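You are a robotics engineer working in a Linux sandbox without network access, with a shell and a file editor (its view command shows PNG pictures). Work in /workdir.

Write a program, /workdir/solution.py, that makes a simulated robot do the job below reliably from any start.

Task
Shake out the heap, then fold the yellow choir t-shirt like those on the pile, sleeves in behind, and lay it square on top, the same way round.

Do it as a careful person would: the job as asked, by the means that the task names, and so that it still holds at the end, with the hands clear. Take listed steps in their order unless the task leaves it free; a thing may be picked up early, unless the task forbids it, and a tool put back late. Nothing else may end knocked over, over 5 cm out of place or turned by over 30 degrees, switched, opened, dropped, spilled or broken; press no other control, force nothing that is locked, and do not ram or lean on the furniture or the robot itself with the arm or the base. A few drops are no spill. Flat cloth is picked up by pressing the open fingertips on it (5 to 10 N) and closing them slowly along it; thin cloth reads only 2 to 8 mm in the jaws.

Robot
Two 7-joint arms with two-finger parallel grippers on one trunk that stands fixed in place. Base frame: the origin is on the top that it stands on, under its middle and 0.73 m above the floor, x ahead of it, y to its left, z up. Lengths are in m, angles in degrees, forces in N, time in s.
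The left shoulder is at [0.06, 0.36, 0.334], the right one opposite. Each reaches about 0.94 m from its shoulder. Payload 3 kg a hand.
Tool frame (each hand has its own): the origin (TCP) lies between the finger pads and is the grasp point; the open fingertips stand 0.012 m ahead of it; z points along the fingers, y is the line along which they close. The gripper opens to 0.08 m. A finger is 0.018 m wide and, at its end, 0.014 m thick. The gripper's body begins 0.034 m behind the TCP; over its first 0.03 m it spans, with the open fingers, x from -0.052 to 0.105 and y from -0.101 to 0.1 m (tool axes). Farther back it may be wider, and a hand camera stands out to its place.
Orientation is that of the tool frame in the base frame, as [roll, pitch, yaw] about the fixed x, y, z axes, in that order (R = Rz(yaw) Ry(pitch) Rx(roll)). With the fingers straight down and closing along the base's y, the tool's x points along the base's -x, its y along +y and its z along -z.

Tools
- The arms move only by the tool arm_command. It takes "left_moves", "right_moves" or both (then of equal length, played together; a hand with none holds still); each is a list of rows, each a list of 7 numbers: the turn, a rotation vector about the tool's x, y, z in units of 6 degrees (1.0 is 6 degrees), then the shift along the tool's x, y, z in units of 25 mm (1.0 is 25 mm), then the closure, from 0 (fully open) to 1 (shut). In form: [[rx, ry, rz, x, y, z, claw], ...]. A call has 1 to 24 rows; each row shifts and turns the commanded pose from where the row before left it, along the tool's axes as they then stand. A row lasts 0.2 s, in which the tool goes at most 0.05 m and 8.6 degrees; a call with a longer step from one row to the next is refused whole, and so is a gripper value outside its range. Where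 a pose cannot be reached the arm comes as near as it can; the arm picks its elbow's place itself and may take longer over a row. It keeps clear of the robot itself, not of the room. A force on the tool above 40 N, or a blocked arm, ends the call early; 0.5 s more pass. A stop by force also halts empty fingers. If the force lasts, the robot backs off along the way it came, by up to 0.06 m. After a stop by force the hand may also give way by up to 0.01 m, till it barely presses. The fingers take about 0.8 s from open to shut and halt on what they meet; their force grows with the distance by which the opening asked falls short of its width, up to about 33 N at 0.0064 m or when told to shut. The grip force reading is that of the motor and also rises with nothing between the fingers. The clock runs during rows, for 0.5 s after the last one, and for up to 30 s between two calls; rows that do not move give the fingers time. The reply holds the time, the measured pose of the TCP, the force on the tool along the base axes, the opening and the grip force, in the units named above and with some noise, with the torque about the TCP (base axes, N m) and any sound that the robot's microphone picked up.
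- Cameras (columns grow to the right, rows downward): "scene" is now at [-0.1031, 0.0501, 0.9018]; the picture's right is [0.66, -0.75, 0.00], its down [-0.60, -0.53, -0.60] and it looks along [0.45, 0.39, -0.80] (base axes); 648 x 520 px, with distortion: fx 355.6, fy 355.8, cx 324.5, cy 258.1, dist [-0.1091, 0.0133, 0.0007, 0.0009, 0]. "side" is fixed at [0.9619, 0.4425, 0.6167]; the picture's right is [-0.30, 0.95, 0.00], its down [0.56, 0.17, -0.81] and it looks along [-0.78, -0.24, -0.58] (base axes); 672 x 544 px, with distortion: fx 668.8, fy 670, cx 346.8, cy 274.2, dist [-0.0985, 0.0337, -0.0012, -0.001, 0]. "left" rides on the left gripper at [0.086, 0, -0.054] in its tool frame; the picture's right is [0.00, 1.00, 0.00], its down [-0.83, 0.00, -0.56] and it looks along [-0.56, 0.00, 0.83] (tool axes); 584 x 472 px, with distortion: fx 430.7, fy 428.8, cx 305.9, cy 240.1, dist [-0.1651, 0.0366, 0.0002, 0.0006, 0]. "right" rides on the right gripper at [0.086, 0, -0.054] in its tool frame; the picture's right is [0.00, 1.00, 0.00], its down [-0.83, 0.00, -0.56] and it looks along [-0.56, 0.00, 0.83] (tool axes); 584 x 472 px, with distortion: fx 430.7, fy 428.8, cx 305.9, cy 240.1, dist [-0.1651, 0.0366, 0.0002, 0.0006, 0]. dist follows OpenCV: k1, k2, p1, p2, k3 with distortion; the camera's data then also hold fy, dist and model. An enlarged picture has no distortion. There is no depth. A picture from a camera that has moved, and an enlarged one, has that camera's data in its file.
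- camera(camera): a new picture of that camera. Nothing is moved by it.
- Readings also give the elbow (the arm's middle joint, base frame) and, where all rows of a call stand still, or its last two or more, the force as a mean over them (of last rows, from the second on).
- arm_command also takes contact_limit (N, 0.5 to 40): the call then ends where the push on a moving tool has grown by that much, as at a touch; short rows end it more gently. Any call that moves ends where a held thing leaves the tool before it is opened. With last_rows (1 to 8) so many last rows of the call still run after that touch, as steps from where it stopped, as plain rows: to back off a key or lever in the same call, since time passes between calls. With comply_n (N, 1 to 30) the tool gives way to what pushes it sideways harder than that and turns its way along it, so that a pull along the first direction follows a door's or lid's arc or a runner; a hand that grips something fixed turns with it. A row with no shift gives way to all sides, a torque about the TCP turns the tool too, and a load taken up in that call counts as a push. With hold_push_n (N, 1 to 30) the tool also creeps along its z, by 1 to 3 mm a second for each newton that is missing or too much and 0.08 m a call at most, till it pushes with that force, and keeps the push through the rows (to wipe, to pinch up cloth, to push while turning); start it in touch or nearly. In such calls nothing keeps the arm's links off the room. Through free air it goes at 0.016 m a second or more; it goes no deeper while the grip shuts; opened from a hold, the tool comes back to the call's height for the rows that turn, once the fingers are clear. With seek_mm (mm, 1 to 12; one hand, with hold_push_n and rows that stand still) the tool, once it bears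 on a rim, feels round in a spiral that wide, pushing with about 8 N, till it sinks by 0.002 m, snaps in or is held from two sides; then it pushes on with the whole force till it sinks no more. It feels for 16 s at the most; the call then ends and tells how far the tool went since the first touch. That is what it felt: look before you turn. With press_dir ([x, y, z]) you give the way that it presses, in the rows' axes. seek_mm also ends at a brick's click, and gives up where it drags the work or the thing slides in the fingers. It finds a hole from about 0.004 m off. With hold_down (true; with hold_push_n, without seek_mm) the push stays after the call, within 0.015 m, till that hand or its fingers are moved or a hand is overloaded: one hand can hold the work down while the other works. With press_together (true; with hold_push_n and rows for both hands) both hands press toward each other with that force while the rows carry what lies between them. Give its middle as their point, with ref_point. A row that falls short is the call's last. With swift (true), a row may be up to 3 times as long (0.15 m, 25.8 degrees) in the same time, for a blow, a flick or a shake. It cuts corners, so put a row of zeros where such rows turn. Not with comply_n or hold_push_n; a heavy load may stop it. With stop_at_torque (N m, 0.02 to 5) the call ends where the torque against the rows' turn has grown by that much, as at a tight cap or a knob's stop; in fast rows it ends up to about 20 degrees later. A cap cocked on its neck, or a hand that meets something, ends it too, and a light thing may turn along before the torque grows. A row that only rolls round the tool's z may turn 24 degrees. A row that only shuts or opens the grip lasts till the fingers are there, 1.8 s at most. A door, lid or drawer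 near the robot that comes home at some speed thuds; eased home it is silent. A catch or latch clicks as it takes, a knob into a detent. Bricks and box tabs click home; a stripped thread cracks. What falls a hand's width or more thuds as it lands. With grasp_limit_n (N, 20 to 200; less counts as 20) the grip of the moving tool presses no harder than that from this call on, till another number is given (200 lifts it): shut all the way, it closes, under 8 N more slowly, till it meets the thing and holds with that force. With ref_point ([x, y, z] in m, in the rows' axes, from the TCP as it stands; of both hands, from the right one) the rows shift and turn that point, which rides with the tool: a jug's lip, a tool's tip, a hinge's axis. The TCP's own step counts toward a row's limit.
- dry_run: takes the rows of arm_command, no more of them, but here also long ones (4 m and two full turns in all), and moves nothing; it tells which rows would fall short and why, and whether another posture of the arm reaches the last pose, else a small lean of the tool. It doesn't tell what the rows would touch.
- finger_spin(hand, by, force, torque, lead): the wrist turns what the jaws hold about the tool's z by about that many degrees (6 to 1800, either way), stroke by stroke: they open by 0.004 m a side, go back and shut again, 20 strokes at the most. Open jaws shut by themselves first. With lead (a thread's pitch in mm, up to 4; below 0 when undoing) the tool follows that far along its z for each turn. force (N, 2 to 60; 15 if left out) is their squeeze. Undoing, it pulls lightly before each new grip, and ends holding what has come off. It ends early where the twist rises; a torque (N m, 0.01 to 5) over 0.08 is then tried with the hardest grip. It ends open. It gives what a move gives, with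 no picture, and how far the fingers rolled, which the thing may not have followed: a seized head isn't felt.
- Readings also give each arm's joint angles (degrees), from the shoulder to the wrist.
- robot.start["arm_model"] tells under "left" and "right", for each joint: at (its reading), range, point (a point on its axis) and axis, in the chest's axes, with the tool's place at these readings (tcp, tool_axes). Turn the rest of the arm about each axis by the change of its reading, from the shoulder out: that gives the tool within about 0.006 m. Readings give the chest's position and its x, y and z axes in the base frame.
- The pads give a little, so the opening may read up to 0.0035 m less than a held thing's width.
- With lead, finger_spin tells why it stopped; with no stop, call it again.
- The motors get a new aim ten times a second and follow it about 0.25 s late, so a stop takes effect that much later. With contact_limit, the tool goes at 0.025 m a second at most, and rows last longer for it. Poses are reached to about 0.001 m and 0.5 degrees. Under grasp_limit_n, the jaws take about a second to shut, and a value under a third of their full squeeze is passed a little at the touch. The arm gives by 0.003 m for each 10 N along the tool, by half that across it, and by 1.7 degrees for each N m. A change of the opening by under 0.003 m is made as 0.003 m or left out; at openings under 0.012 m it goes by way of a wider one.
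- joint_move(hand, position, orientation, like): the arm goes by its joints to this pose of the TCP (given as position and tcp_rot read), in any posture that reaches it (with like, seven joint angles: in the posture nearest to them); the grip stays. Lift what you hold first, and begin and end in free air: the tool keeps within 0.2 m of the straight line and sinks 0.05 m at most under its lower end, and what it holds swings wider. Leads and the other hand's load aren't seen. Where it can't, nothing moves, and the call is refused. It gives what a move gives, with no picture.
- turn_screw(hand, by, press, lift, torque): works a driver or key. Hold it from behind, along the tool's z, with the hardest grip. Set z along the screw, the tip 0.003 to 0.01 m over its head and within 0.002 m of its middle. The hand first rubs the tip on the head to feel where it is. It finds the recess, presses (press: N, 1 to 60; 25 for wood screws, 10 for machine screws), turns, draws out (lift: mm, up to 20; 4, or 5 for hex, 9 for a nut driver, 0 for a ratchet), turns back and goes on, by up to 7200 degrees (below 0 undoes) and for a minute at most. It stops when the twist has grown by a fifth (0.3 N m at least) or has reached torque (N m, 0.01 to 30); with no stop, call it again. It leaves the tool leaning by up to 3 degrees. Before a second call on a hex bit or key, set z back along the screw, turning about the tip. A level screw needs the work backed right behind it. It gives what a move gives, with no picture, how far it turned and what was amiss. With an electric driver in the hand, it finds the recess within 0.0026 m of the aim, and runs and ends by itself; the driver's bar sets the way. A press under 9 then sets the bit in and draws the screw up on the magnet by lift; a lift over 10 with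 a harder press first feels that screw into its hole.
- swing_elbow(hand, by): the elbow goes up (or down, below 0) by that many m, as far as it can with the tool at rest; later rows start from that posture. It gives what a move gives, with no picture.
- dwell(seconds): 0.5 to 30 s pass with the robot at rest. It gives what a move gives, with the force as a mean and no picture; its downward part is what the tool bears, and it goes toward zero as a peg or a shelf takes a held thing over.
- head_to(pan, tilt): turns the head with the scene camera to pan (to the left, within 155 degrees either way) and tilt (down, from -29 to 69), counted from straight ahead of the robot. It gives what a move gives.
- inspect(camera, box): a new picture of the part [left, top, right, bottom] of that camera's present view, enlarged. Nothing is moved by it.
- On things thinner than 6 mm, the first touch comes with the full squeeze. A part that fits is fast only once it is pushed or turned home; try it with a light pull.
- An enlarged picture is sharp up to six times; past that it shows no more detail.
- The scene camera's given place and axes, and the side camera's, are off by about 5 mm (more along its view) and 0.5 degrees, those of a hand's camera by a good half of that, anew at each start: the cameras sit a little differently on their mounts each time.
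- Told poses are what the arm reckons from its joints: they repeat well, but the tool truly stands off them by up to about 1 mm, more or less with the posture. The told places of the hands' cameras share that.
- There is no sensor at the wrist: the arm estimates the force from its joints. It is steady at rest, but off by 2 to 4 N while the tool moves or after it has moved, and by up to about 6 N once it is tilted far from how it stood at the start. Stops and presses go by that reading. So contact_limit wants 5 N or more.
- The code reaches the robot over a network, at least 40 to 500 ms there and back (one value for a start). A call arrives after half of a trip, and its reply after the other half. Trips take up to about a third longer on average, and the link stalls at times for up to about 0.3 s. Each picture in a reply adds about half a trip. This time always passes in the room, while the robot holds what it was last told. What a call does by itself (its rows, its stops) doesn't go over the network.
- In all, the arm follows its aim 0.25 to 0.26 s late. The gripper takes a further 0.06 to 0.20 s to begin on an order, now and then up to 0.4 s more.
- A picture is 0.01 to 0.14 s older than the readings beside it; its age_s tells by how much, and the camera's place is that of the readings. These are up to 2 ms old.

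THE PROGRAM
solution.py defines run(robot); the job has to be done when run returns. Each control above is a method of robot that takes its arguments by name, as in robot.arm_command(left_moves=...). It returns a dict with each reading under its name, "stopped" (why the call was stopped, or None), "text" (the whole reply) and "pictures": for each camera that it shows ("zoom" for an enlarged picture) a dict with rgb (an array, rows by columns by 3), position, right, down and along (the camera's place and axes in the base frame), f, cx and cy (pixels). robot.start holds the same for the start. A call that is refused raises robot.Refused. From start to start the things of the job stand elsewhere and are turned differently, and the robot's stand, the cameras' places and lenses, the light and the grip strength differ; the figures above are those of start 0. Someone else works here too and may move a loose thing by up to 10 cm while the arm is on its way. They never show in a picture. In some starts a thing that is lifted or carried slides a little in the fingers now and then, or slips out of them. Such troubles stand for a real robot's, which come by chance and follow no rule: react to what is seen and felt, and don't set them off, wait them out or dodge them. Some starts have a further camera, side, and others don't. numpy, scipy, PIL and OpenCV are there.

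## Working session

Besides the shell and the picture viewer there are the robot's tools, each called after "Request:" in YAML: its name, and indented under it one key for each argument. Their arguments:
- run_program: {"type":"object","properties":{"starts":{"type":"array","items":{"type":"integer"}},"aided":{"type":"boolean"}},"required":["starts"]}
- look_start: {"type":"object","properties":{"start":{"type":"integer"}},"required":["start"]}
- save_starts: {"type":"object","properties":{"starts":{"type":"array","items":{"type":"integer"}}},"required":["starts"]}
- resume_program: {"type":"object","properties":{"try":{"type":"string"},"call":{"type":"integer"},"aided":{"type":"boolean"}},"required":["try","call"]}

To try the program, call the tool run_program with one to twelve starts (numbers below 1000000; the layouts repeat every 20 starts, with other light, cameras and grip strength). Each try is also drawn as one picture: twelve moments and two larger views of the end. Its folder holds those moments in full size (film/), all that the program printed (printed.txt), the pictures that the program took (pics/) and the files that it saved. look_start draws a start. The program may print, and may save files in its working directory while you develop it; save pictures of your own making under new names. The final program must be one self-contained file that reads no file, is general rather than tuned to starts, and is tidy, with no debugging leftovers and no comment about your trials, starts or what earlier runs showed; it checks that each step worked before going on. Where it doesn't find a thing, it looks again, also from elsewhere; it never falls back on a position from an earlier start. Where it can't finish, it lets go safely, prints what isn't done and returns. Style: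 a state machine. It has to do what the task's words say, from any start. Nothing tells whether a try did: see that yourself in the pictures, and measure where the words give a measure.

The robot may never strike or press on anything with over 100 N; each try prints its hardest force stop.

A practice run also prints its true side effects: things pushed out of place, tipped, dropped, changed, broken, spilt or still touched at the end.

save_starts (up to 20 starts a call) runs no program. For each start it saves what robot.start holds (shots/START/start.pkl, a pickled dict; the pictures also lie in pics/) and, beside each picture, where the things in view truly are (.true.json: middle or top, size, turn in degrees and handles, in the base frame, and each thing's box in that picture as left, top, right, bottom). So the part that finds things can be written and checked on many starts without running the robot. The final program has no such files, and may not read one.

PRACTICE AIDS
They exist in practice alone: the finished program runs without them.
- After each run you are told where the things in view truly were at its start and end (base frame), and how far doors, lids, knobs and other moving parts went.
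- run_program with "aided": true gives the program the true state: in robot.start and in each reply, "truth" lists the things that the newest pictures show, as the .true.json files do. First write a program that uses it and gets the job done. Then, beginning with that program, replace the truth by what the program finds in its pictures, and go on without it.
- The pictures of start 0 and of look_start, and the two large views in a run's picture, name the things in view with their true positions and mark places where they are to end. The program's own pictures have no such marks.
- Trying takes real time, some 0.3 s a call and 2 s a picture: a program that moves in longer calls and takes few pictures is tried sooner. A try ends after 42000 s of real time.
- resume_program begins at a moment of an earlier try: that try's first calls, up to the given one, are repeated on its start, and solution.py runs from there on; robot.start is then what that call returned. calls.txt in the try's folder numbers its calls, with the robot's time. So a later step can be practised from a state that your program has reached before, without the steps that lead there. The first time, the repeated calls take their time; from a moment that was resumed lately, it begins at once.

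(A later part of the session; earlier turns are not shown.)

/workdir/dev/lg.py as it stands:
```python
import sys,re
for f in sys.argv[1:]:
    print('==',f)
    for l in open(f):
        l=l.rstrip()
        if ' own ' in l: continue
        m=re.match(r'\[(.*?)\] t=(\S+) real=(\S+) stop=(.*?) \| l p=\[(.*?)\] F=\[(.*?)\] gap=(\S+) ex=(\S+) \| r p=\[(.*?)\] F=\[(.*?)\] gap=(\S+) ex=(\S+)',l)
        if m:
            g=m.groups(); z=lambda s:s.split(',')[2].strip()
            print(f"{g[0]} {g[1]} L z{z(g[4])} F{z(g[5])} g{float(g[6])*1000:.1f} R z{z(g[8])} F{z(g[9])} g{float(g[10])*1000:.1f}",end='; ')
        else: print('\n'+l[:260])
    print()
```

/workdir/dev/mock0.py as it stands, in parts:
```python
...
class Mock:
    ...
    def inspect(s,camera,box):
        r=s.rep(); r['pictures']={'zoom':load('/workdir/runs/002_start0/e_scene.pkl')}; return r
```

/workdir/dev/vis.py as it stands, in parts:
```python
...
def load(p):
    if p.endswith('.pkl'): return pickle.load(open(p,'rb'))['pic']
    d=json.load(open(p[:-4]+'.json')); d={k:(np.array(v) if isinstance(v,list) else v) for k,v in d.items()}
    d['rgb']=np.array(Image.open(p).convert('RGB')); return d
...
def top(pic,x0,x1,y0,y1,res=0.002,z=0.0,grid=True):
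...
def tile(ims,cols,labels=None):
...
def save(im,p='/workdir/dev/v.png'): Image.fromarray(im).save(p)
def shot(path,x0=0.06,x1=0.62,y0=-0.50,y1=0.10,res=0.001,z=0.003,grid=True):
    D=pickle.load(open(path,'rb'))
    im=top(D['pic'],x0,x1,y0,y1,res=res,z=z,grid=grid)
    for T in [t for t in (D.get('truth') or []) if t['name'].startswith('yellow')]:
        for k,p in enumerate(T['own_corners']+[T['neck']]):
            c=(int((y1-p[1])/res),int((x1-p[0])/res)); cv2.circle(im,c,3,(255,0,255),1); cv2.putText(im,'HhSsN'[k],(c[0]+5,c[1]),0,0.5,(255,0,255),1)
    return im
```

View /workdir/dev/v.png

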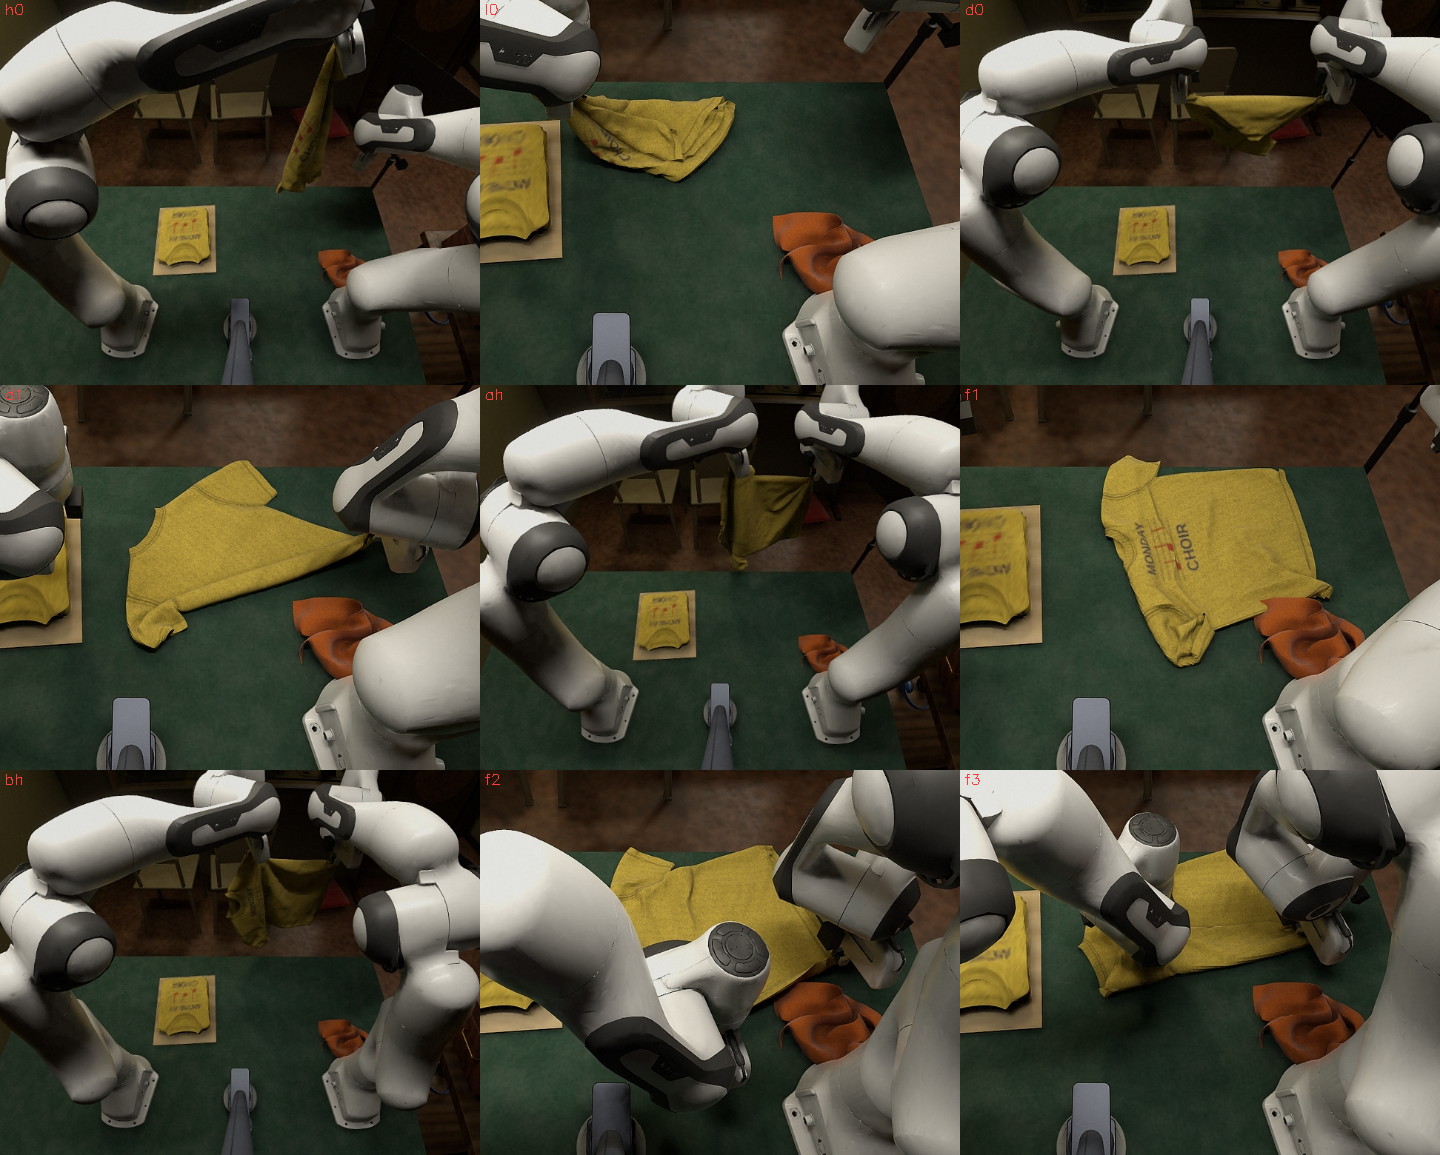

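View /workdir/dev/v.png

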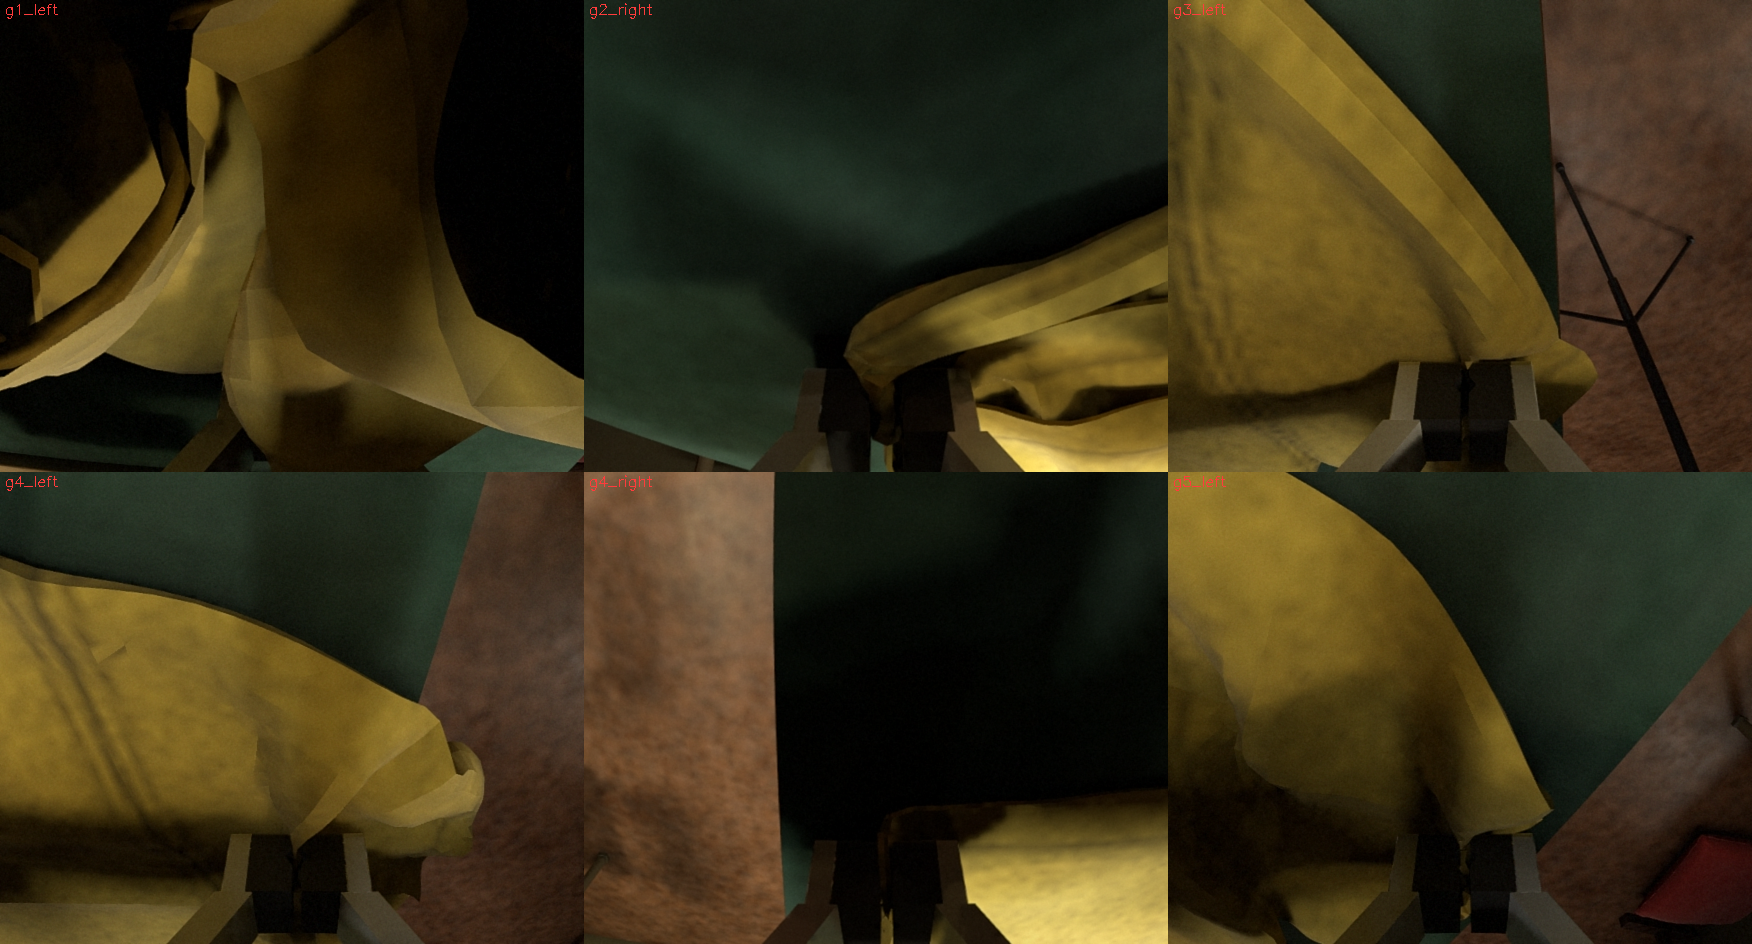

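View /workdir/dev/v2.png

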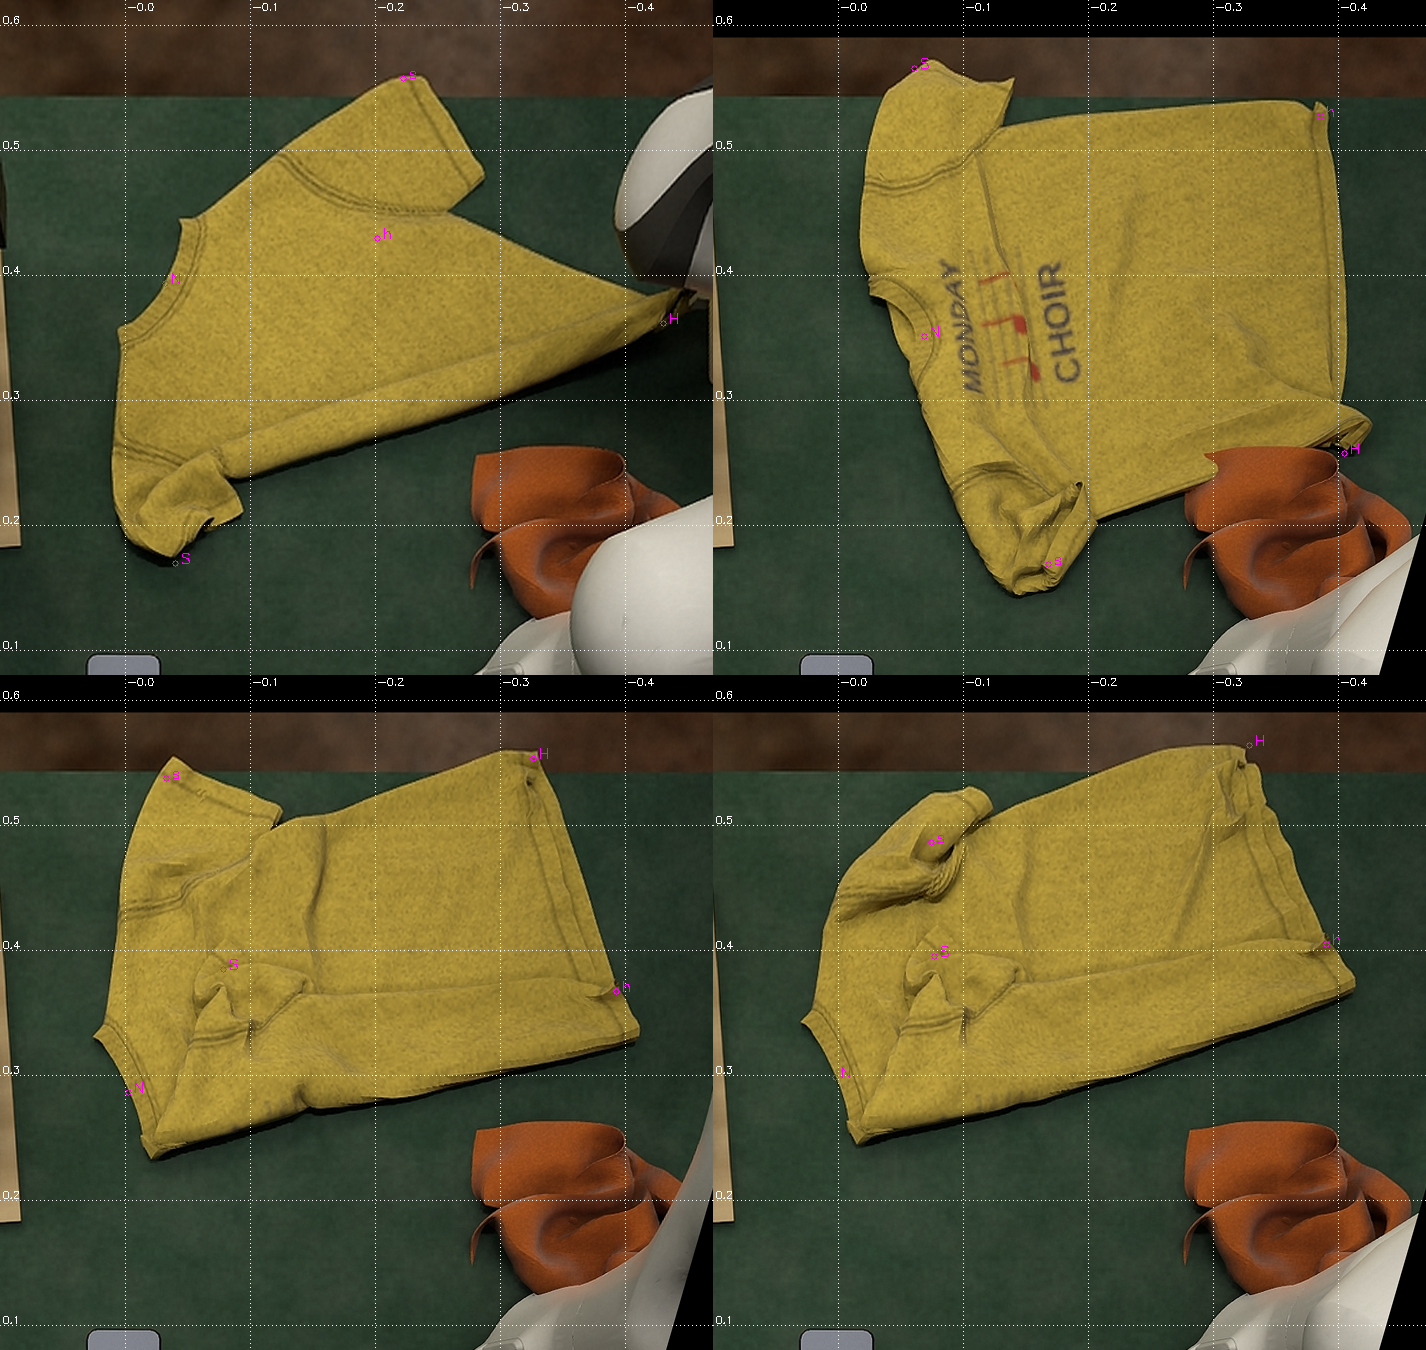

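```bash
cd /workdir/dev; python - <<'E'
from vis import *
import glob
rows=[]
for f in sorted(glob.glob('/workdir/runs/00[45]_start*/*.pkl')):
    D=pickle.load(open(f,'rb'))
    for T in [t for t in (D.get('truth') or []) if t['name'].startswith('yellow')]:
        K=np.array(T['own_corners']+[T['neck']]); d=lambda i,j:np.linalg.norm(K[i]-K[j])
        rows.append((f.split('runs/')[1],[d(0,1),d(2,3),d(4,0),d(4,1),d(4,2),d(4,3),d(0,3),d(1,2),d(0,2),d(1,3)],T['lies_open']))
print('Hh Ss NH Nh NS Ns Hs hS HS hs')
A=np.array([r[1] for r in rows]); print(np.sort(A,0)[-5:].round(3))
for r in rows:
    if r[2]>0.6: print(r[0],np.round(r[1],3),r[2])
ims=[]
for s in (0,1,2,3,6,8):
    for n in ('l1','d3'):
        try: ims.append(shot(f'/workdir/runs/004_start{s}/{n}.pkl',0.1,0.62,-0.5,0.1,res=0.0014))
        except Exception as e: print(s,n,e)
save(tile(ims,4))
p=load('/workdir/runs/003_start1/a_right_right.pkl') if glob.glob('/workdir/runs/003_start1/a_right_right.pkl') else None
print(glob.glob('/workdir/runs/003_start1/*'))
E
```

```text
Hh Ss NH Nh NS Ns Hs hS HS hs
[[0.266 0.436 0.422 0.404 0.248 0.257 0.319 0.328 0.463 0.427]
 [0.269 0.437 0.422 0.405 0.248 0.257 0.33  0.329 0.463 0.437]
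 [0.271 0.46  0.424 0.407 0.253 0.26  0.334 0.329 0.463 0.442]
 [0.271 0.462 0.425 0.407 0.256 0.26  0.335 0.331 0.478 0.444]
 [0.286 0.483 0.425 0.407 0.256 0.261 0.336 0.331 0.479 0.445]]
005_start0/f1.pkl [0.271 0.412 0.349 0.363 0.215 0.208 0.253 0.328 0.463 0.42 ] 0.8
005_start0/f1z.pkl [0.271 0.412 0.349 0.363 0.215 0.208 0.253 0.328 0.463 0.42 ] 0.8
005_start0/f2.pkl [0.266 0.355 0.419 0.405 0.176 0.253 0.295 0.269 0.387 0.445] 0.82
005_start0/f3.pkl [0.194 0.161 0.42  0.396 0.123 0.253 0.295 0.311 0.301 0.394] 0.64
005_start0/f4.pkl [0.197 0.16  0.42  0.398 0.124 0.253 0.295 0.315 0.3   0.398] 0.66
005_start0/f4z.pkl [0.197 0.16  0.42  0.398 0.124 0.253 0.295 0.315 0.3   0.398] 0.66
005_start0/f6.pkl [0.174 0.091 0.425 0.407 0.125 0.203 0.267 0.314 0.304 0.326] 0.61
005_start0/f6z.pkl [0.174 0.091 0.425 0.407 0.125 0.203 0.267 0.314 0.304 0.326] 0.61
005_start0/g4_left.pkl [0.261 0.402 0.36  0.359 0.202 0.209 0.265 0.329 0.463 0.414] 0.8
005_start0/g4_right.pkl [0.261 0.402 0.36  0.359 0.202 0.209 0.265 0.329 0.463 0.414] 0.8
005_start0/g5_left.pkl [0.173 0.133 0.422 0.404 0.126 0.23  0.3   0.316 0.303 0.38 ] 0.64
005_start0/g5_right.pkl [0.173 0.133 0.422 0.404 0.126 0.23  0.3   0.316 0.303 0.38 ] 0.64
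2 l1 [Errno 2] No such file or directory: '/workdir/runs/004_start2/l1.pkl'
2 d3 [Errno 2] No such file or directory: '/workdir/runs/004_start2/d3.pkl'
3 l1 [Errno 2] No such file or directory: '/workdir/runs/004_start3/l1.pkl'
3 d3 [Errno 2] No such file or directory: '/workdir/runs/004_start3/d3.pkl'
6 l1 [Errno 2] No such file or directory: '/workdir/runs/004_start6/l1.pkl'
6 d3 [Errno 2] No such file or directory: '/workdir/runs/004_start6/d3.pkl'
['/workdir/runs/003_start1/film', '/workdir/runs/003_start1/b_zoom.pkl', '/workdir/runs/003_start1/calls.txt', '/workdir/runs/003_start1/b_scene.pkl', '/workdir/runs/003_start1/solution.py', '/workdir/runs/003_start1/a_right.pkl', '/workdir/runs/003_start1/a_left.pkl', '/workdir/runs/003_start1/printed.txt', '/workdir/runs/003_start1/pics', '/workdir/runs/003_start1/film.png']
```

View /workdir/dev/v.png

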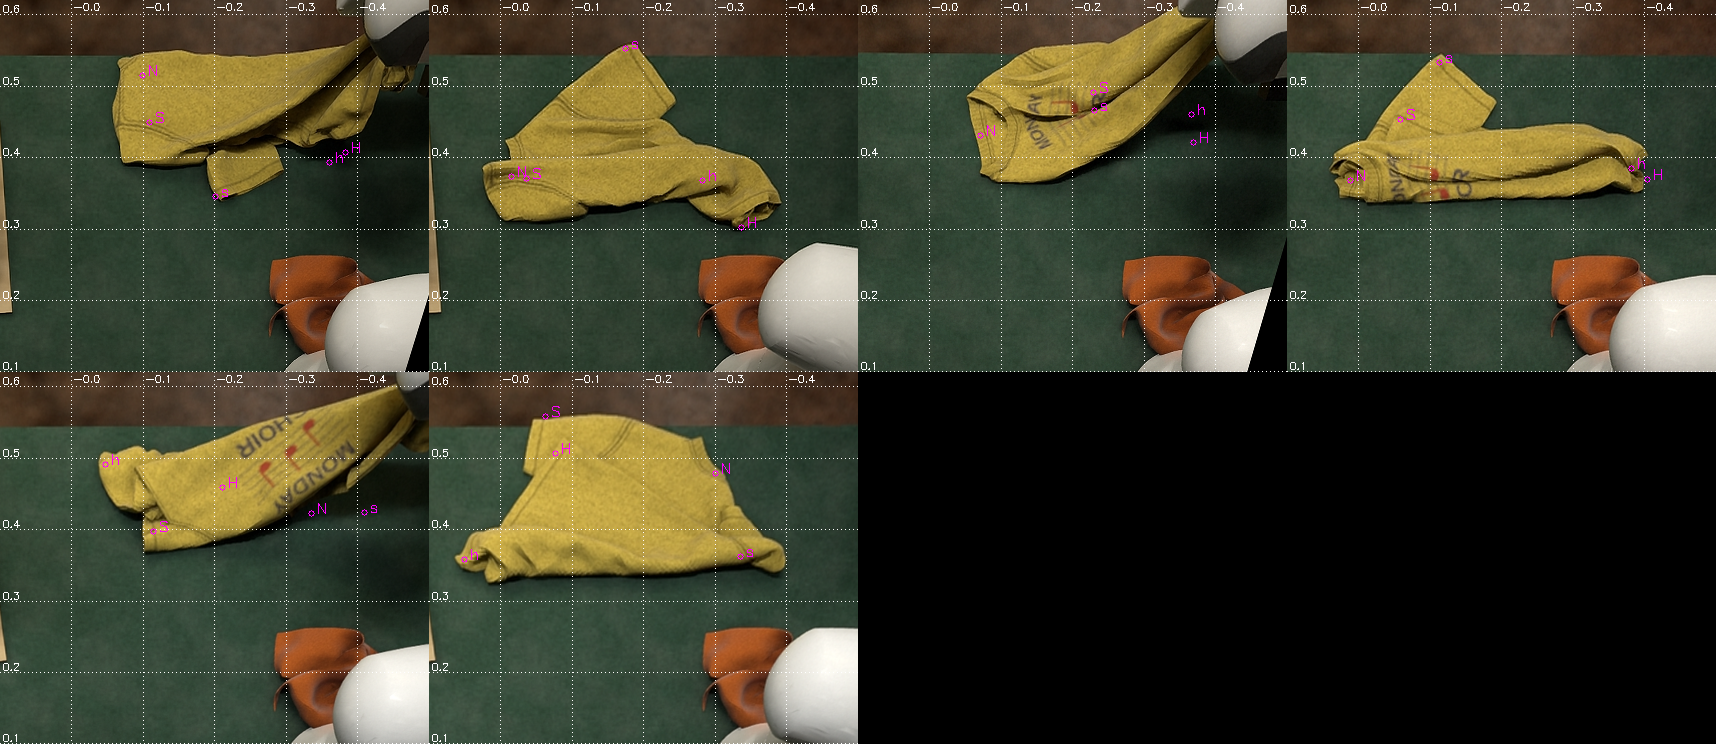

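```bash
cd /workdir/dev; python - <<'E'
from vis import *
import json
ims=[]
for s in (1,2,5):
    T=json.load(open(f'/workdir/shots/{s}/pics/000_scene.true.json'))['things']
    P=[t for t in T if t['name'].startswith('folded')][0]; c=P['centre']; print(P)
    p=load(f'/workdir/runs/003_start{s}/a_right.pkl'); ims.append(p['rgb'])
    ims.append(top(p,c[0]-0.16,c[0]+0.16,c[1]-0.16,c[1]+0.16,res=0.00065,z=0.048))
save(tile(ims[0::2]+ims[1::2],3))
E
```

```text
{'name': 'folded choir t-shirt', 'centre': [0.349, 0.22, 0.037], 'size': [0.189, 0.229, 0.021], 'yaw': 98.0, 'tilt': 0, 'foot_top_z': [0.027, 0.048], 'box': [324, 280, 414, 367]}
{'name': 'folded choir t-shirt', 'centre': [0.319, 0.236, 0.037], 'size': [0.189, 0.229, 0.021], 'yaw': 85.0, 'tilt': 0, 'foot_top_z': [0.027, 0.048], 'box': [318, 248, 401, 322]}
{'name': 'folded choir t-shirt', 'centre': [0.333, 0.164, 0.037], 'size': [0.189, 0.229, 0.021], 'yaw': 68.0, 'tilt': 0, 'foot_top_z': [0.027, 0.048], 'box': [396, 347, 492, 427]}
```

View /workdir/dev/v.png

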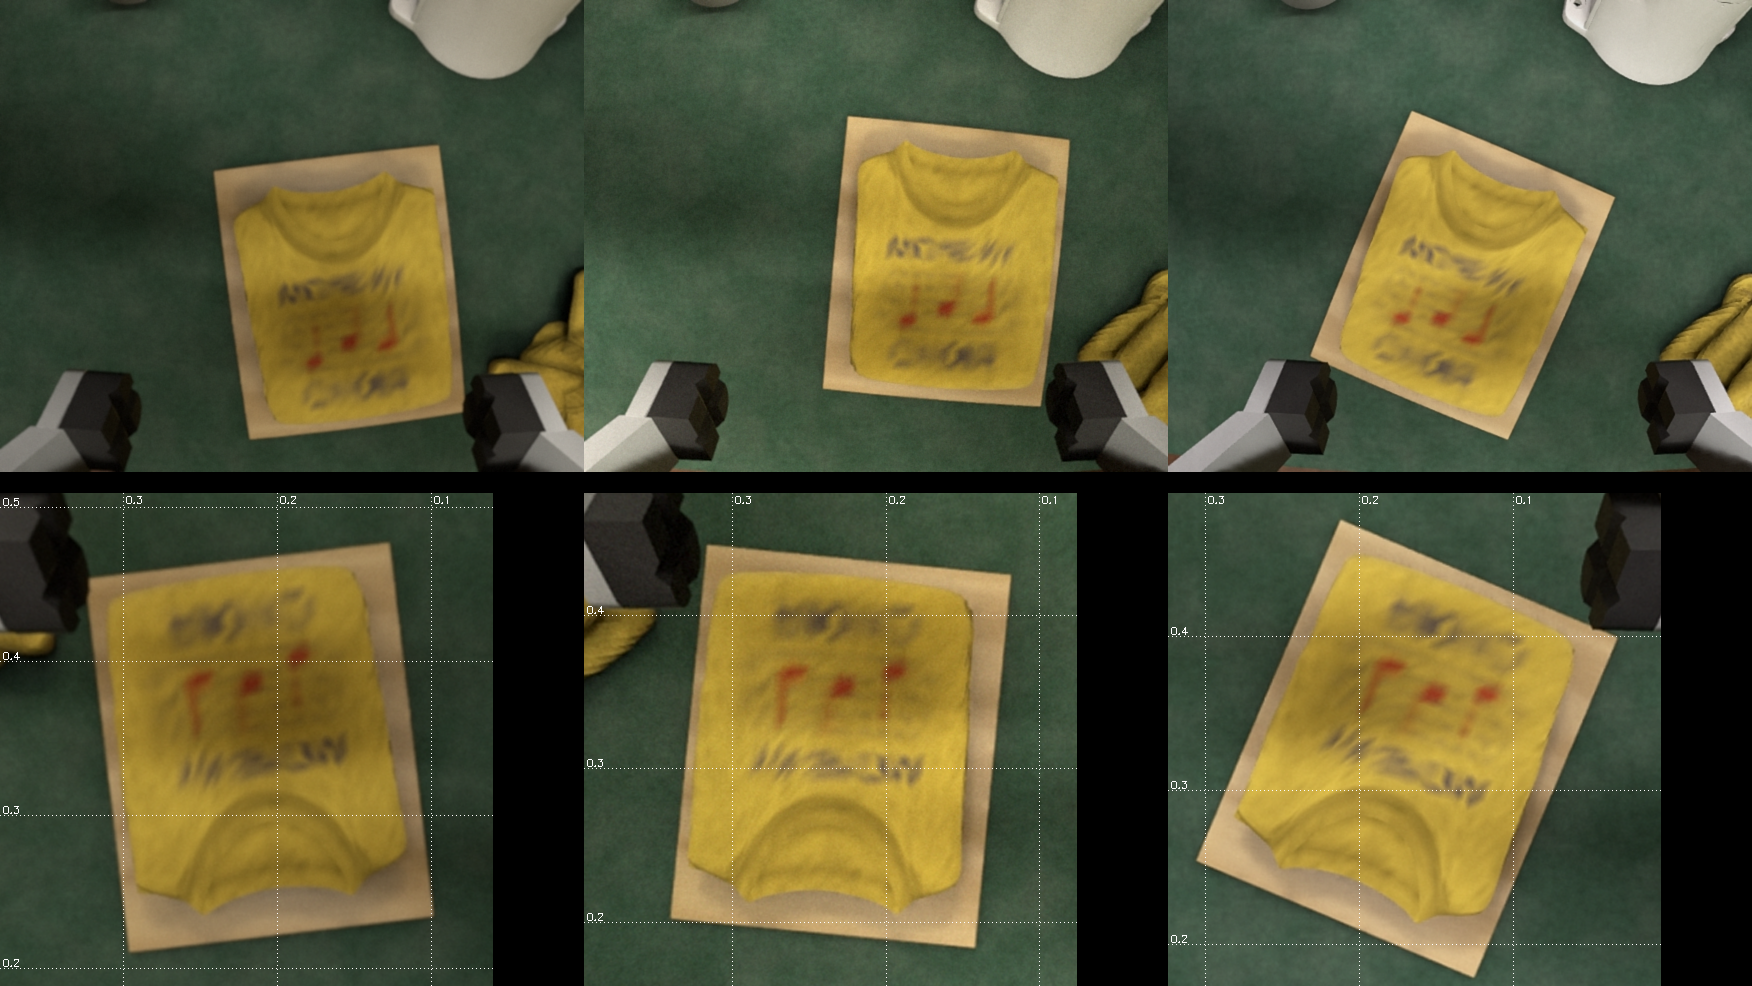

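```bash
cd /workdir/dev; python lg.py ../runs/005_start0/log.txt; cat > jit.py <<'E'
"""Tiny Python-subset -> x86-64 compiler. Floats are 4-lane vectors (scalars are splatted)."""
import ast, inspect, struct, mmap, ctypes, textwrap, numpy as np
G=[0,1,6,7,8,9,10,11]; RSP=4
class Gen:
    def __init__(s,glob):
        s.b=bytearray(); s.vars={}; s.consts={}; s.size=0; s.labels={}; s.fix=[]; s.n=0; s.glob=glob; s.loops=[]; s.scope=[{}]; s.ret=[]
    def slot(s): s.size+=16; return (RSP,None,1,s.size-16)
    def modrm(s,reg,rm):
        if isinstance(rm,int): return 0,rm>>3,bytes([0xC0|(reg&7)<<3|rm&7])
        base,idx,sc,d=rm
        x=0 if idx is None else idx>>3
        sib=({1:0,2:1,4:2,8:3}[sc]<<6)|((4 if idx is None else idx&7)<<3)|(base&7)
        if -128<=d<128: return x,base>>3,bytes([0x44|(reg&7)<<3,sib])+struct.pack('<b',d)
        return x,base>>3,bytes([0x84|(reg&7)<<3,sib])+struct.pack('<i',d)
    def op(s,code,reg,rm,w=1,imm=b''):
        x,b,t=s.modrm(reg,rm); s.b+=bytes([0x40|w<<3|(reg>>3)<<2|x<<1|b])+bytes(code)+t+imm
    def vex(s,code,reg,v,rm,pp=0,mm=1,w=0,imm=None):
        assert reg<16 and v<16
        x,b,t=s.modrm(reg,rm)
        s.b+=bytes([0xC4,((~(reg>>3)&1)<<7)|((~x&1)<<6)|((~b&1)<<5)|mm,(w<<7)|((~v&15)<<3)|pp,code])+t+(b'' if imm is None else bytes([imm]))
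    def lab(s): s.n+=1; return s.n
    def here(s,l): s.labels[l]=len(s.b)
    def jmp(s,l,cc=None):
        s.b+=(b'\xe9' if cc is None else bytes([0x0f,0x80+cc]))+b'\0\0\0\0'; s.fix.append((len(s.b),l))
    def const(s,*v):
        k=struct.pack('<4f',*(v*4)[:4]) if not isinstance(v[0],bytes) else v[0]
        if k not in s.consts: s.consts[k]=s.slot()
        return s.consts[k]
    def var(s,name): return s.scope[-1].get(name)
    def cval(s,n):
        if isinstance(n,ast.Constant): return n.value
        if isinstance(n,ast.Name) and not s.var(n.id) and isinstance(s.glob.get(n.id),(int,float)): return s.glob[n.id]
        if isinstance(n,ast.UnaryOp) and isinstance(n.op,ast.USub) and s.cval(n.operand) is not None: return -s.cval(n.operand)
    def typ(s,n):
        c=s.cval(n)
        if c is not None: return 'i' if isinstance(c,int) else 'f'
        if isinstance(n,ast.Name): return s.var(n.id)[0]
        if isinstance(n,ast.BinOp): return 'f' if isinstance(n.op,ast.Div) or 'f' in (s.typ(n.left),s.typ(n.right)) else 'i'
        if isinstance(n,ast.UnaryOp): return s.typ(n.operand)
        if isinstance(n,ast.Subscript): return 'i' if s.typ(n.value)=='ip' else 'f'
        if isinstance(n,ast.Attribute): return 'f'
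        if isinstance(n,ast.Call):
            f=n.func.id
            if f in('int','ifloor'): return 'i'
            if f in('min','max','abs'): return 'f' if any(s.typ(a)=='f' for a in n.args) else 'i'
            return 'f'
        raise TypeError(ast.dump(n))
    def addr(s,n,g,f):
        t,m=s.var(n.value.id); i=n.slice; d=0
        sz=16 if t=='vp' else 4
        if s.cval(i) is not None: s.op([0x8b],G[g],m); return t,(G[g],None,1,s.cval(i)*sz)
        if isinstance(i,ast.BinOp) and isinstance(i.op,ast.Add) and s.cval(i.right) is not None: d=s.cval(i.right); i=i.left
        s.iex(i,g,f)
        if sz==16: s.op([0x03],G[g],G[g])
        s.op([0x8b],G[g+1],m); return t,(G[g+1],G[g],min(sz,8),d*sz)
    def iop(s,n,g,f):
        if isinstance(n,ast.Name) and s.var(n.id): assert s.typ(n)!='f',n.id; return s.var(n.id)[1]
        s.iex(n,g,f); return G[g]
    def iex(s,n,g,f):
        r=G[g]; c=s.cval(n)
        assert s.typ(n)!='f',(ast.unparse(n),n.lineno)
        if c is not None: s.op([0xc7],0,r,imm=struct.pack('<i',c))
        elif isinstance(n,ast.Name): s.op([0x8b],r,s.var(n.id)[1])
        elif isinstance(n,ast.Subscript): s.op([0x63],r,s.addr(n,g,f)[1])
        elif isinstance(n,ast.UnaryOp): s.iex(n.operand,g,f); s.op([0xf7],3,r)
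        elif isinstance(n,ast.BinOp):
            s.iex(n.left,g,f); o=type(n.op)
            if o in(ast.LShift,ast.RShift): s.op([0xc1],4 if o is ast.LShift else 7,r,imm=bytes([s.cval(n.right)]))
            else: s.op({ast.Add:[3],ast.Sub:[0x2b],ast.Mult:[0x0f,0xaf],ast.BitAnd:[0x23],ast.BitOr:[0x0b],ast.BitXor:[0x33]}[o],r,s.iop(n.right,g+1,f))
        elif n.func.id in('int','ifloor'):
            s.fex(n.args[0],g,f)
            if n.func.id=='ifloor': s.vex(8,f,0,f,1,3,imm=9)
            s.vex(0x2c,r,0,f,2,w=1)
        elif n.func.id in('min','max'):
            s.iex(n.args[0],g,f)
            for a in n.args[1:]:
                o=s.iop(a,g+1,f); s.op([0x3b],r,o); s.op([0x0f,0x4f if n.func.id=='min' else 0x4c],r,o)
        else: raise TypeError(ast.dump(n))
    def fop(s,n,g,f):
        c=s.cval(n)
        if c is not None: return s.const(float(c))
        if isinstance(n,ast.Name) and s.typ(n)=='f': return s.var(n.id)[1]
        if isinstance(n,ast.Subscript) and s.typ(n.value)=='vp': return s.addr(n,g,f)[1]
        s.fex(n,g,f); return f
    def fex(s,n,g,f):
        c=s.cval(n)
        if c is not None: return s.vex(0x10,f,0,s.const(float(c)))
        if s.typ(n)=='i':
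            s.iex(n,g,f); s.vex(0x57,f,f,f); s.vex(0x2a,f,f,G[g],2,w=1); return s.vex(0x18,f,0,f,1,2)
        if isinstance(n,ast.Name): return s.vex(0x10,f,0,s.var(n.id)[1])
        if isinstance(n,ast.Subscript):
            t,m=s.addr(n,g,f); return s.vex(0x10,f,0,m) if t=='vp' else s.vex(0x18,f,0,m,1,2)
        if isinstance(n,ast.Attribute): return s.vex(4,f,0,s.fop(n.value,g,f),1,3,imm=0x55*'xyzw'.index(n.attr))
        if isinstance(n,ast.UnaryOp): s.fex(n.operand,g,f); return s.vex(0x57,f,f,s.const(-0.0))
        if isinstance(n,ast.BinOp):
            s.fex(n.left,g,f); return s.vex({ast.Add:0x58,ast.Sub:0x5c,ast.Mult:0x59,ast.Div:0x5e}[type(n.op)],f,f,s.fop(n.right,g,f+1))
        name=n.func.id; A=n.args
        if name=='float': return s.fex(A[0],g,f)
        if name=='sqrt': return s.vex(0x51,f,0,s.fop(A[0],g,f))
        if name=='rsqrt': return s.vex(0x52,f,0,s.fop(A[0],g,f))
        if name=='abs': s.fex(A[0],g,f); return s.vex(0x54,f,f,s.const(b'\xff\xff\xff\x7f'*4))
        if name in('min','max'):
            s.fex(A[0],g,f)
            for a in A[1:]: s.vex(0x5d if name=='min' else 0x5f,f,f,s.fop(a,g,f+1))
            return
        if name=='dot':
            s.fex(A[0],g,f); s.vex(0x59,f,f,s.fop(A[1],g,f+1))
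            s.vex(0xc6,f+1,f,f,imm=0x55); s.vex(0xc6,f+2,f,f,imm=0xaa); s.vex(0xc6,f,f,f,imm=0); s.vex(0x58,f,f,f+1); return s.vex(0x58,f,f,f+2)
        if name=='cross':
            s.fex(A[0],g,f); s.fex(A[1],g,f+1)
            s.vex(4,f+2,0,f+1,1,3,imm=0xc9); s.vex(0x59,f+2,f+2,f); s.vex(4,f,0,f,1,3,imm=0xc9); s.vex(0x59,f,f,f+1); s.vex(0x5c,f,f+2,f)
            return s.vex(4,f,0,f,1,3,imm=0xc9)
        if name=='vec':
            cs=[s.cval(a) for a in A]
            if None not in cs: return s.vex(0x10,f,0,s.const(*map(float,(cs+[0])[:4])))
            s.fex(A[0],g,f)
            for k,a in enumerate(A[1:],1): s.vex(0x0c,f,f,s.fop(a,g,f+1),1,3,imm=1<<k)
            if len(A)==3: s.vex(0x0c,f,f,s.const(0.0),1,3,imm=8)
            return
        raise TypeError(name)
    def cond(s,n,lab,want):
        """jump to lab if truth of n == want"""
        if isinstance(n,ast.UnaryOp) and isinstance(n.op,ast.Not): return s.cond(n.operand,lab,not want)
        if isinstance(n,ast.BoolOp):
            if isinstance(n.op,ast.Or)==want:
                for v in n.values: s.cond(v,lab,want)
            else:
                out=s.lab()
                for v in n.values[:-1]: s.cond(v,out,not want)
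                s.cond(n.values[-1],lab,want); s.here(out)
            return
        if isinstance(n,ast.Call) and n.func.id=='anyneg':
            s.fex(n.args[0],0,0); s.vex(0x50,0,0,0); s.b+=b'\xa8\x07'; return s.jmp(lab,5 if want else 4)
        if isinstance(n,ast.Compare):
            assert len(n.ops)==1
            a,b,o=n.left,n.comparators[0],type(n.ops[0])
            if 'f' in(s.typ(a),s.typ(b)):
                s.fex(a,0,0); s.vex(0x2e,0,0,s.fop(b,0,1)); cc={ast.Lt:2,ast.GtE:3,ast.Eq:4,ast.NotEq:5,ast.LtE:6,ast.Gt:7}[o]
            else:
                s.iex(a,0,0); s.op([0x3b],G[0],s.iop(b,1,0)); cc={ast.Lt:12,ast.GtE:13,ast.Eq:4,ast.NotEq:5,ast.LtE:14,ast.Gt:15}[o]
            return s.jmp(lab,cc if want else cc^1)
        s.iex(n,0,0); s.op([0x85],G[0],G[0]); s.jmp(lab,5 if want else 4)
    def assign(s,t,v):
        if isinstance(t,ast.Name):
            if not s.var(t.id): s.scope[-1][t.id]=(s.typ(v),s.slot())
            ty,m=s.var(t.id)
            if ty=='f': s.fex(v,0,0); s.vex(0x11,0,0,m)
            else: s.iex(v,0,0); s.op([0x89],G[0],m)
        else:
            ty=s.typ(t.value)
            if ty=='ip': s.iex(v,0,0); s.op([0x89],G[0],s.addr(t,1,0)[1],w=0)
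            else: s.fex(v,0,0); s.vex(0x11,0,0,s.addr(t,0,1)[1],0 if ty=='vp' else 2)
    def block(s,B):
        for n in B:
            if isinstance(n,ast.Assign): s.assign(n.targets[0],n.value)
            elif isinstance(n,ast.AugAssign): s.assign(n.target,ast.copy_location(ast.BinOp(n.target,n.op,n.value),n))
            elif isinstance(n,ast.If):
                e,o=s.lab(),s.lab(); s.cond(n.test,e,False); s.block(n.body)
                if n.orelse: s.jmp(o)
                s.here(e); s.block(n.orelse); s.here(o)
            elif isinstance(n,ast.While):
                c,o=s.lab(),s.lab(); s.here(c); s.cond(n.test,o,False); s.loops.append((c,o)); s.block(n.body); s.loops.pop(); s.jmp(c); s.here(o)
            elif isinstance(n,ast.For):
                A=n.iter.args; lo,hi=(ast.Constant(0),A[0]) if len(A)==1 else A[:2]; st=s.cval(A[2]) if len(A)==3 else 1
                end=s.slot(); s.iex(hi,0,0); s.op([0x89],G[0],end); s.assign(n.target,lo); m=s.var(n.target.id)[1]
                top,c,chk,o=s.lab(),s.lab(),s.lab(),s.lab(); s.jmp(chk); s.here(top); s.loops.append((c,o)); s.block(n.body); s.loops.pop()
                s.here(c); s.op([0x8b],G[0],m); s.op([0x81],0,G[0],imm=struct.pack('<i',st)); s.op([0x89],G[0],m); s.here(chk); s.op([0x3b],G[0],end); s.jmp(top,12 if st>0 else 15); s.here(o)
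            elif isinstance(n,ast.Continue): s.jmp(s.loops[-1][0])
            elif isinstance(n,ast.Break): s.jmp(s.loops[-1][1])
            elif isinstance(n,ast.Return):
                if n.value: s.iex(n.value,0,0)
                s.jmp('end')
            elif isinstance(n,ast.Expr) and isinstance(n.value,ast.Call):
                s.block(ast.parse(textwrap.dedent(inspect.getsource(s.glob[n.value.func.id]))).body[0].body)
            elif isinstance(n,(ast.Pass,ast.Expr)): pass
            else: raise TypeError(ast.dump(n))
i=f=ip=fp=vp=None
def jit(fn):
    d=ast.parse(textwrap.dedent(inspect.getsource(fn))).body[0]; s=Gen(fn.__globals__); T=[a.annotation.id for a in d.args.args]
    for k,(a,t) in enumerate(zip(d.args.args,T)):
        m=s.slot(); s.scope[-1][a.arg]=(t,m)
        if t=='f': s.vex(0x18,0,0,(7,None,1,8*k),1,2); s.vex(0x11,0,0,m)
        else: s.op([0x8b],0,(7,None,1,8*k)); s.op([0x89],0,m)
    csr=s.slot(); s.op([0x0f,0xae],3,csr,w=0); s.op([0xc7],0,csr[:3]+(csr[3]+4,),w=0,imm=struct.pack('<I',0x9fc0)); s.op([0x0f,0xae],2,csr[:3]+(csr[3]+4,),w=0)
    s.block(d.body); s.here('end'); s.op([0x0f,0xae],2,csr,w=0)
    for p,l in s.fix: s.b[p-4:p]=struct.pack('<i',s.labels[l]-p)
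    body=bytes(s.b); s.b=bytearray(); size=s.size+8
    s.op([0x81],5,RSP,imm=struct.pack('<i',size))
    for k,m in s.consts.items():
        for j in range(4): s.op([0xc7],0,m[:3]+(m[3]+4*j,),w=0,imm=k[4*j:4*j+4])
    s.b+=body; s.op([0x81],0,RSP,imm=struct.pack('<i',size)); s.b+=b'\xc3'
    mem=mmap.mmap(-1,len(s.b)+64,prot=7); mem.write(bytes(s.b))
    cf=ctypes.CFUNCTYPE(ctypes.c_long,ctypes.c_char_p)(ctypes.addressof(ctypes.c_char.from_buffer(mem)))
    fmt=struct.Struct('<'+''.join('f4x' if t=='f' else 'q' for t in T)); want={'ip':np.int32,'fp':np.float32,'vp':np.float32}
    def call(*a):
        v=[]
        for x,t in zip(a,T,strict=True):
            if t in want:
                assert x.dtype==want[t] and x.flags.c_contiguous,(fn.__name__,len(v)); v.append(x.__array_interface__['data'][0])
            else: v.append(x)
        return cf(fmt.pack(*v))
    call.mem=mem; return call
E
cat > /tmp/tj.py <<'E'
import sys; sys.path.insert(0,'/workdir/dev')
from jit import *
@jit
def t(a:vp,b:vp,o:vp,I:ip,F:fp,n:i,k:f):
    c=0
    for j in range(n):
        x=cross(a[j],b[j])*k+vec(1,2,3)
        d=sqrt(dot(x,x))
        if d>3.8 and not j==3 or j==0:
            c+=1
        o[j]=x/d
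        I[j]=ifloor(a[j].y*10)+max(j,2)
        F[j]=abs(a[j].z)-min(b[j].x,0.1)+j
        if anyneg(a[j]): F[j]+=100
    return c
import time
r=np.random.default_rng(0); n=100000
a=r.normal(size=(n,4)).astype('f'); b=r.normal(size=(n,4)).astype('f'); o=a*0; I=np.zeros(n,'i'); F=np.zeros(n,'f')
t0=time.time(); c=t(a,b,o,I,F,n,0.5); print(time.time()-t0)
x=np.cross(a[:,:3],b[:,:3])*.5+[1,2,3]; d=np.linalg.norm(x,axis=1); j=np.arange(n)
print(c,((d>3.8)&(j!=3)|(j==0)).sum(),abs(o[:,:3]-x/d[:,None]).max(),abs(I-np.floor(a[:,1]*10)-np.maximum(j,2)).max(),abs(F-(abs(a[:,2])-np.minimum(b[:,0],.1)+j+100*(a[:,:3]<0).any(1))).max())
E
python /tmp/tj.py
```

```text
== ../runs/005_start0/log.txt

{'open': 0.03, 'z': 0.013, 'n': 4, 'pin': False, 'inn': 0.008}
g1 touch 8.5 L z0.0195 F1.6 g50.2 R z0.2498 F0.6 g55.1; g1 shut 12.4 L z0.0163 F7.3 g3.8 R z0.2498 F0.6 g55.1; shaken 18.8 L z0.6604 F-0.2 g3.8 R z0.2499 F0.9 g55.1; 
hang 0.476 0
laid 22.9 L z0.2126 F1.7 g3.8 R z0.2499 F-0.4 g55.1; g2 touch 26.4 L z0.213 F-0.7 g3.8 R z0.0162 F7.4 g29.7; g2 shut 33.8 L z0.2129 F-0.6 g3.8 R z0.0164 F9.4 g7.3; g2 up 35.8 L z0.2129 F-0.6 g3.8 R z0.0633 F-0.9 g3.8; diag 38.9 L z0.4192 F0.1 g3.8 R z0.4202 F0.7 g3.8; dragged 48.8 L z0.1991 F0.0 g48.3 R z0.0716 F-0.6 g3.8; 
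sleeve 3
g3 touch 52.8 L z0.0151 F6.4 g30.5 R z0.071 F1.4 g3.8; g3 shut 55.6 L z0.015 F4.2 g1.9 R z0.071 F1.5 g3.8; g3 up 57.2 L z0.0624 F-0.3 g1.9 R z0.071 F1.5 g3.8; a up 60.6 L z0.4789 F-0.4 g1.9 R z0.4006 F1.2 g3.8; a dragged 67.9 L z0.0758 F1.1 g1.9 R z0.0409 F1.1 g3.8; flat1 72.8 L z0.2481 F-0.6 g43.7 R z0.2008 F-1.0 g43.7; g4 touch 77.2 L z0.0151 F4.7 g29.7 R z0.0154 F1.7 g30.2; g4 shut 79.8 L z0.0153 F8.0 g1.9 R z0.0149 F6.5 g2.4; g4 up 82.5 L z0.0618 F-0.1 g1.9 R z0.0621 F-0.2 g2.4; b up 86.0 L z0.4783 F0.1 g1.9 R z0.4008 F1.1 g2.4; b dragged 93.9 L z0.076 F0.8 g1.9 R z0.0408 F0.7 g2.4; fold1 98.4 L z0.0218 F-0.3 g1.9 R z0.0231 F1.1 g2.4; g5 touch 108.2 L z0.0143 F4.5 g29.4 R z0.0152 F3.2 g29.7; g5 shut 110.5 L z0.0144 F6.9 g2.4 R z0.0152 F5.6 g3.5; 
far 0.191 0.155 0.075 0.396

   short left [0.347, -0.146, 0.022] [0.444, -0.097, 0.108] 0.374 ['left hand out of reach, approached as far as the arm can: row 6 (row 6: the arm would meet the other arm; short by 0.012 m and 0.0 degrees)']

   short right [0.558, -0.311, 0.022] [0.543, -0.32, 0.014] 0.332 ['left hand out of reach, approached as far as the arm can: row 6 (row 6: the arm would meet the other arm; short by 0.012 m and 0.0 degrees)']
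fold2 113.4 L z0.1082 F-0.1 g2.4 R z0.0145 F17.0 g3.5; 
   short left [0.4, 0.22, 0.25] [0.498, 0.268, 0.334] 0.332 []

   short right [0.42, -0.58, 0.2] [0.405, -0.588, 0.186] 0.347 []
end 119.5 L z0.334 F0.4 g43.7 R z0.1859 F0.4 g43.5; 
0.0022585391998291016
51198 51198 1.247362012568587e-07 0.0 0.005821406841278076
```

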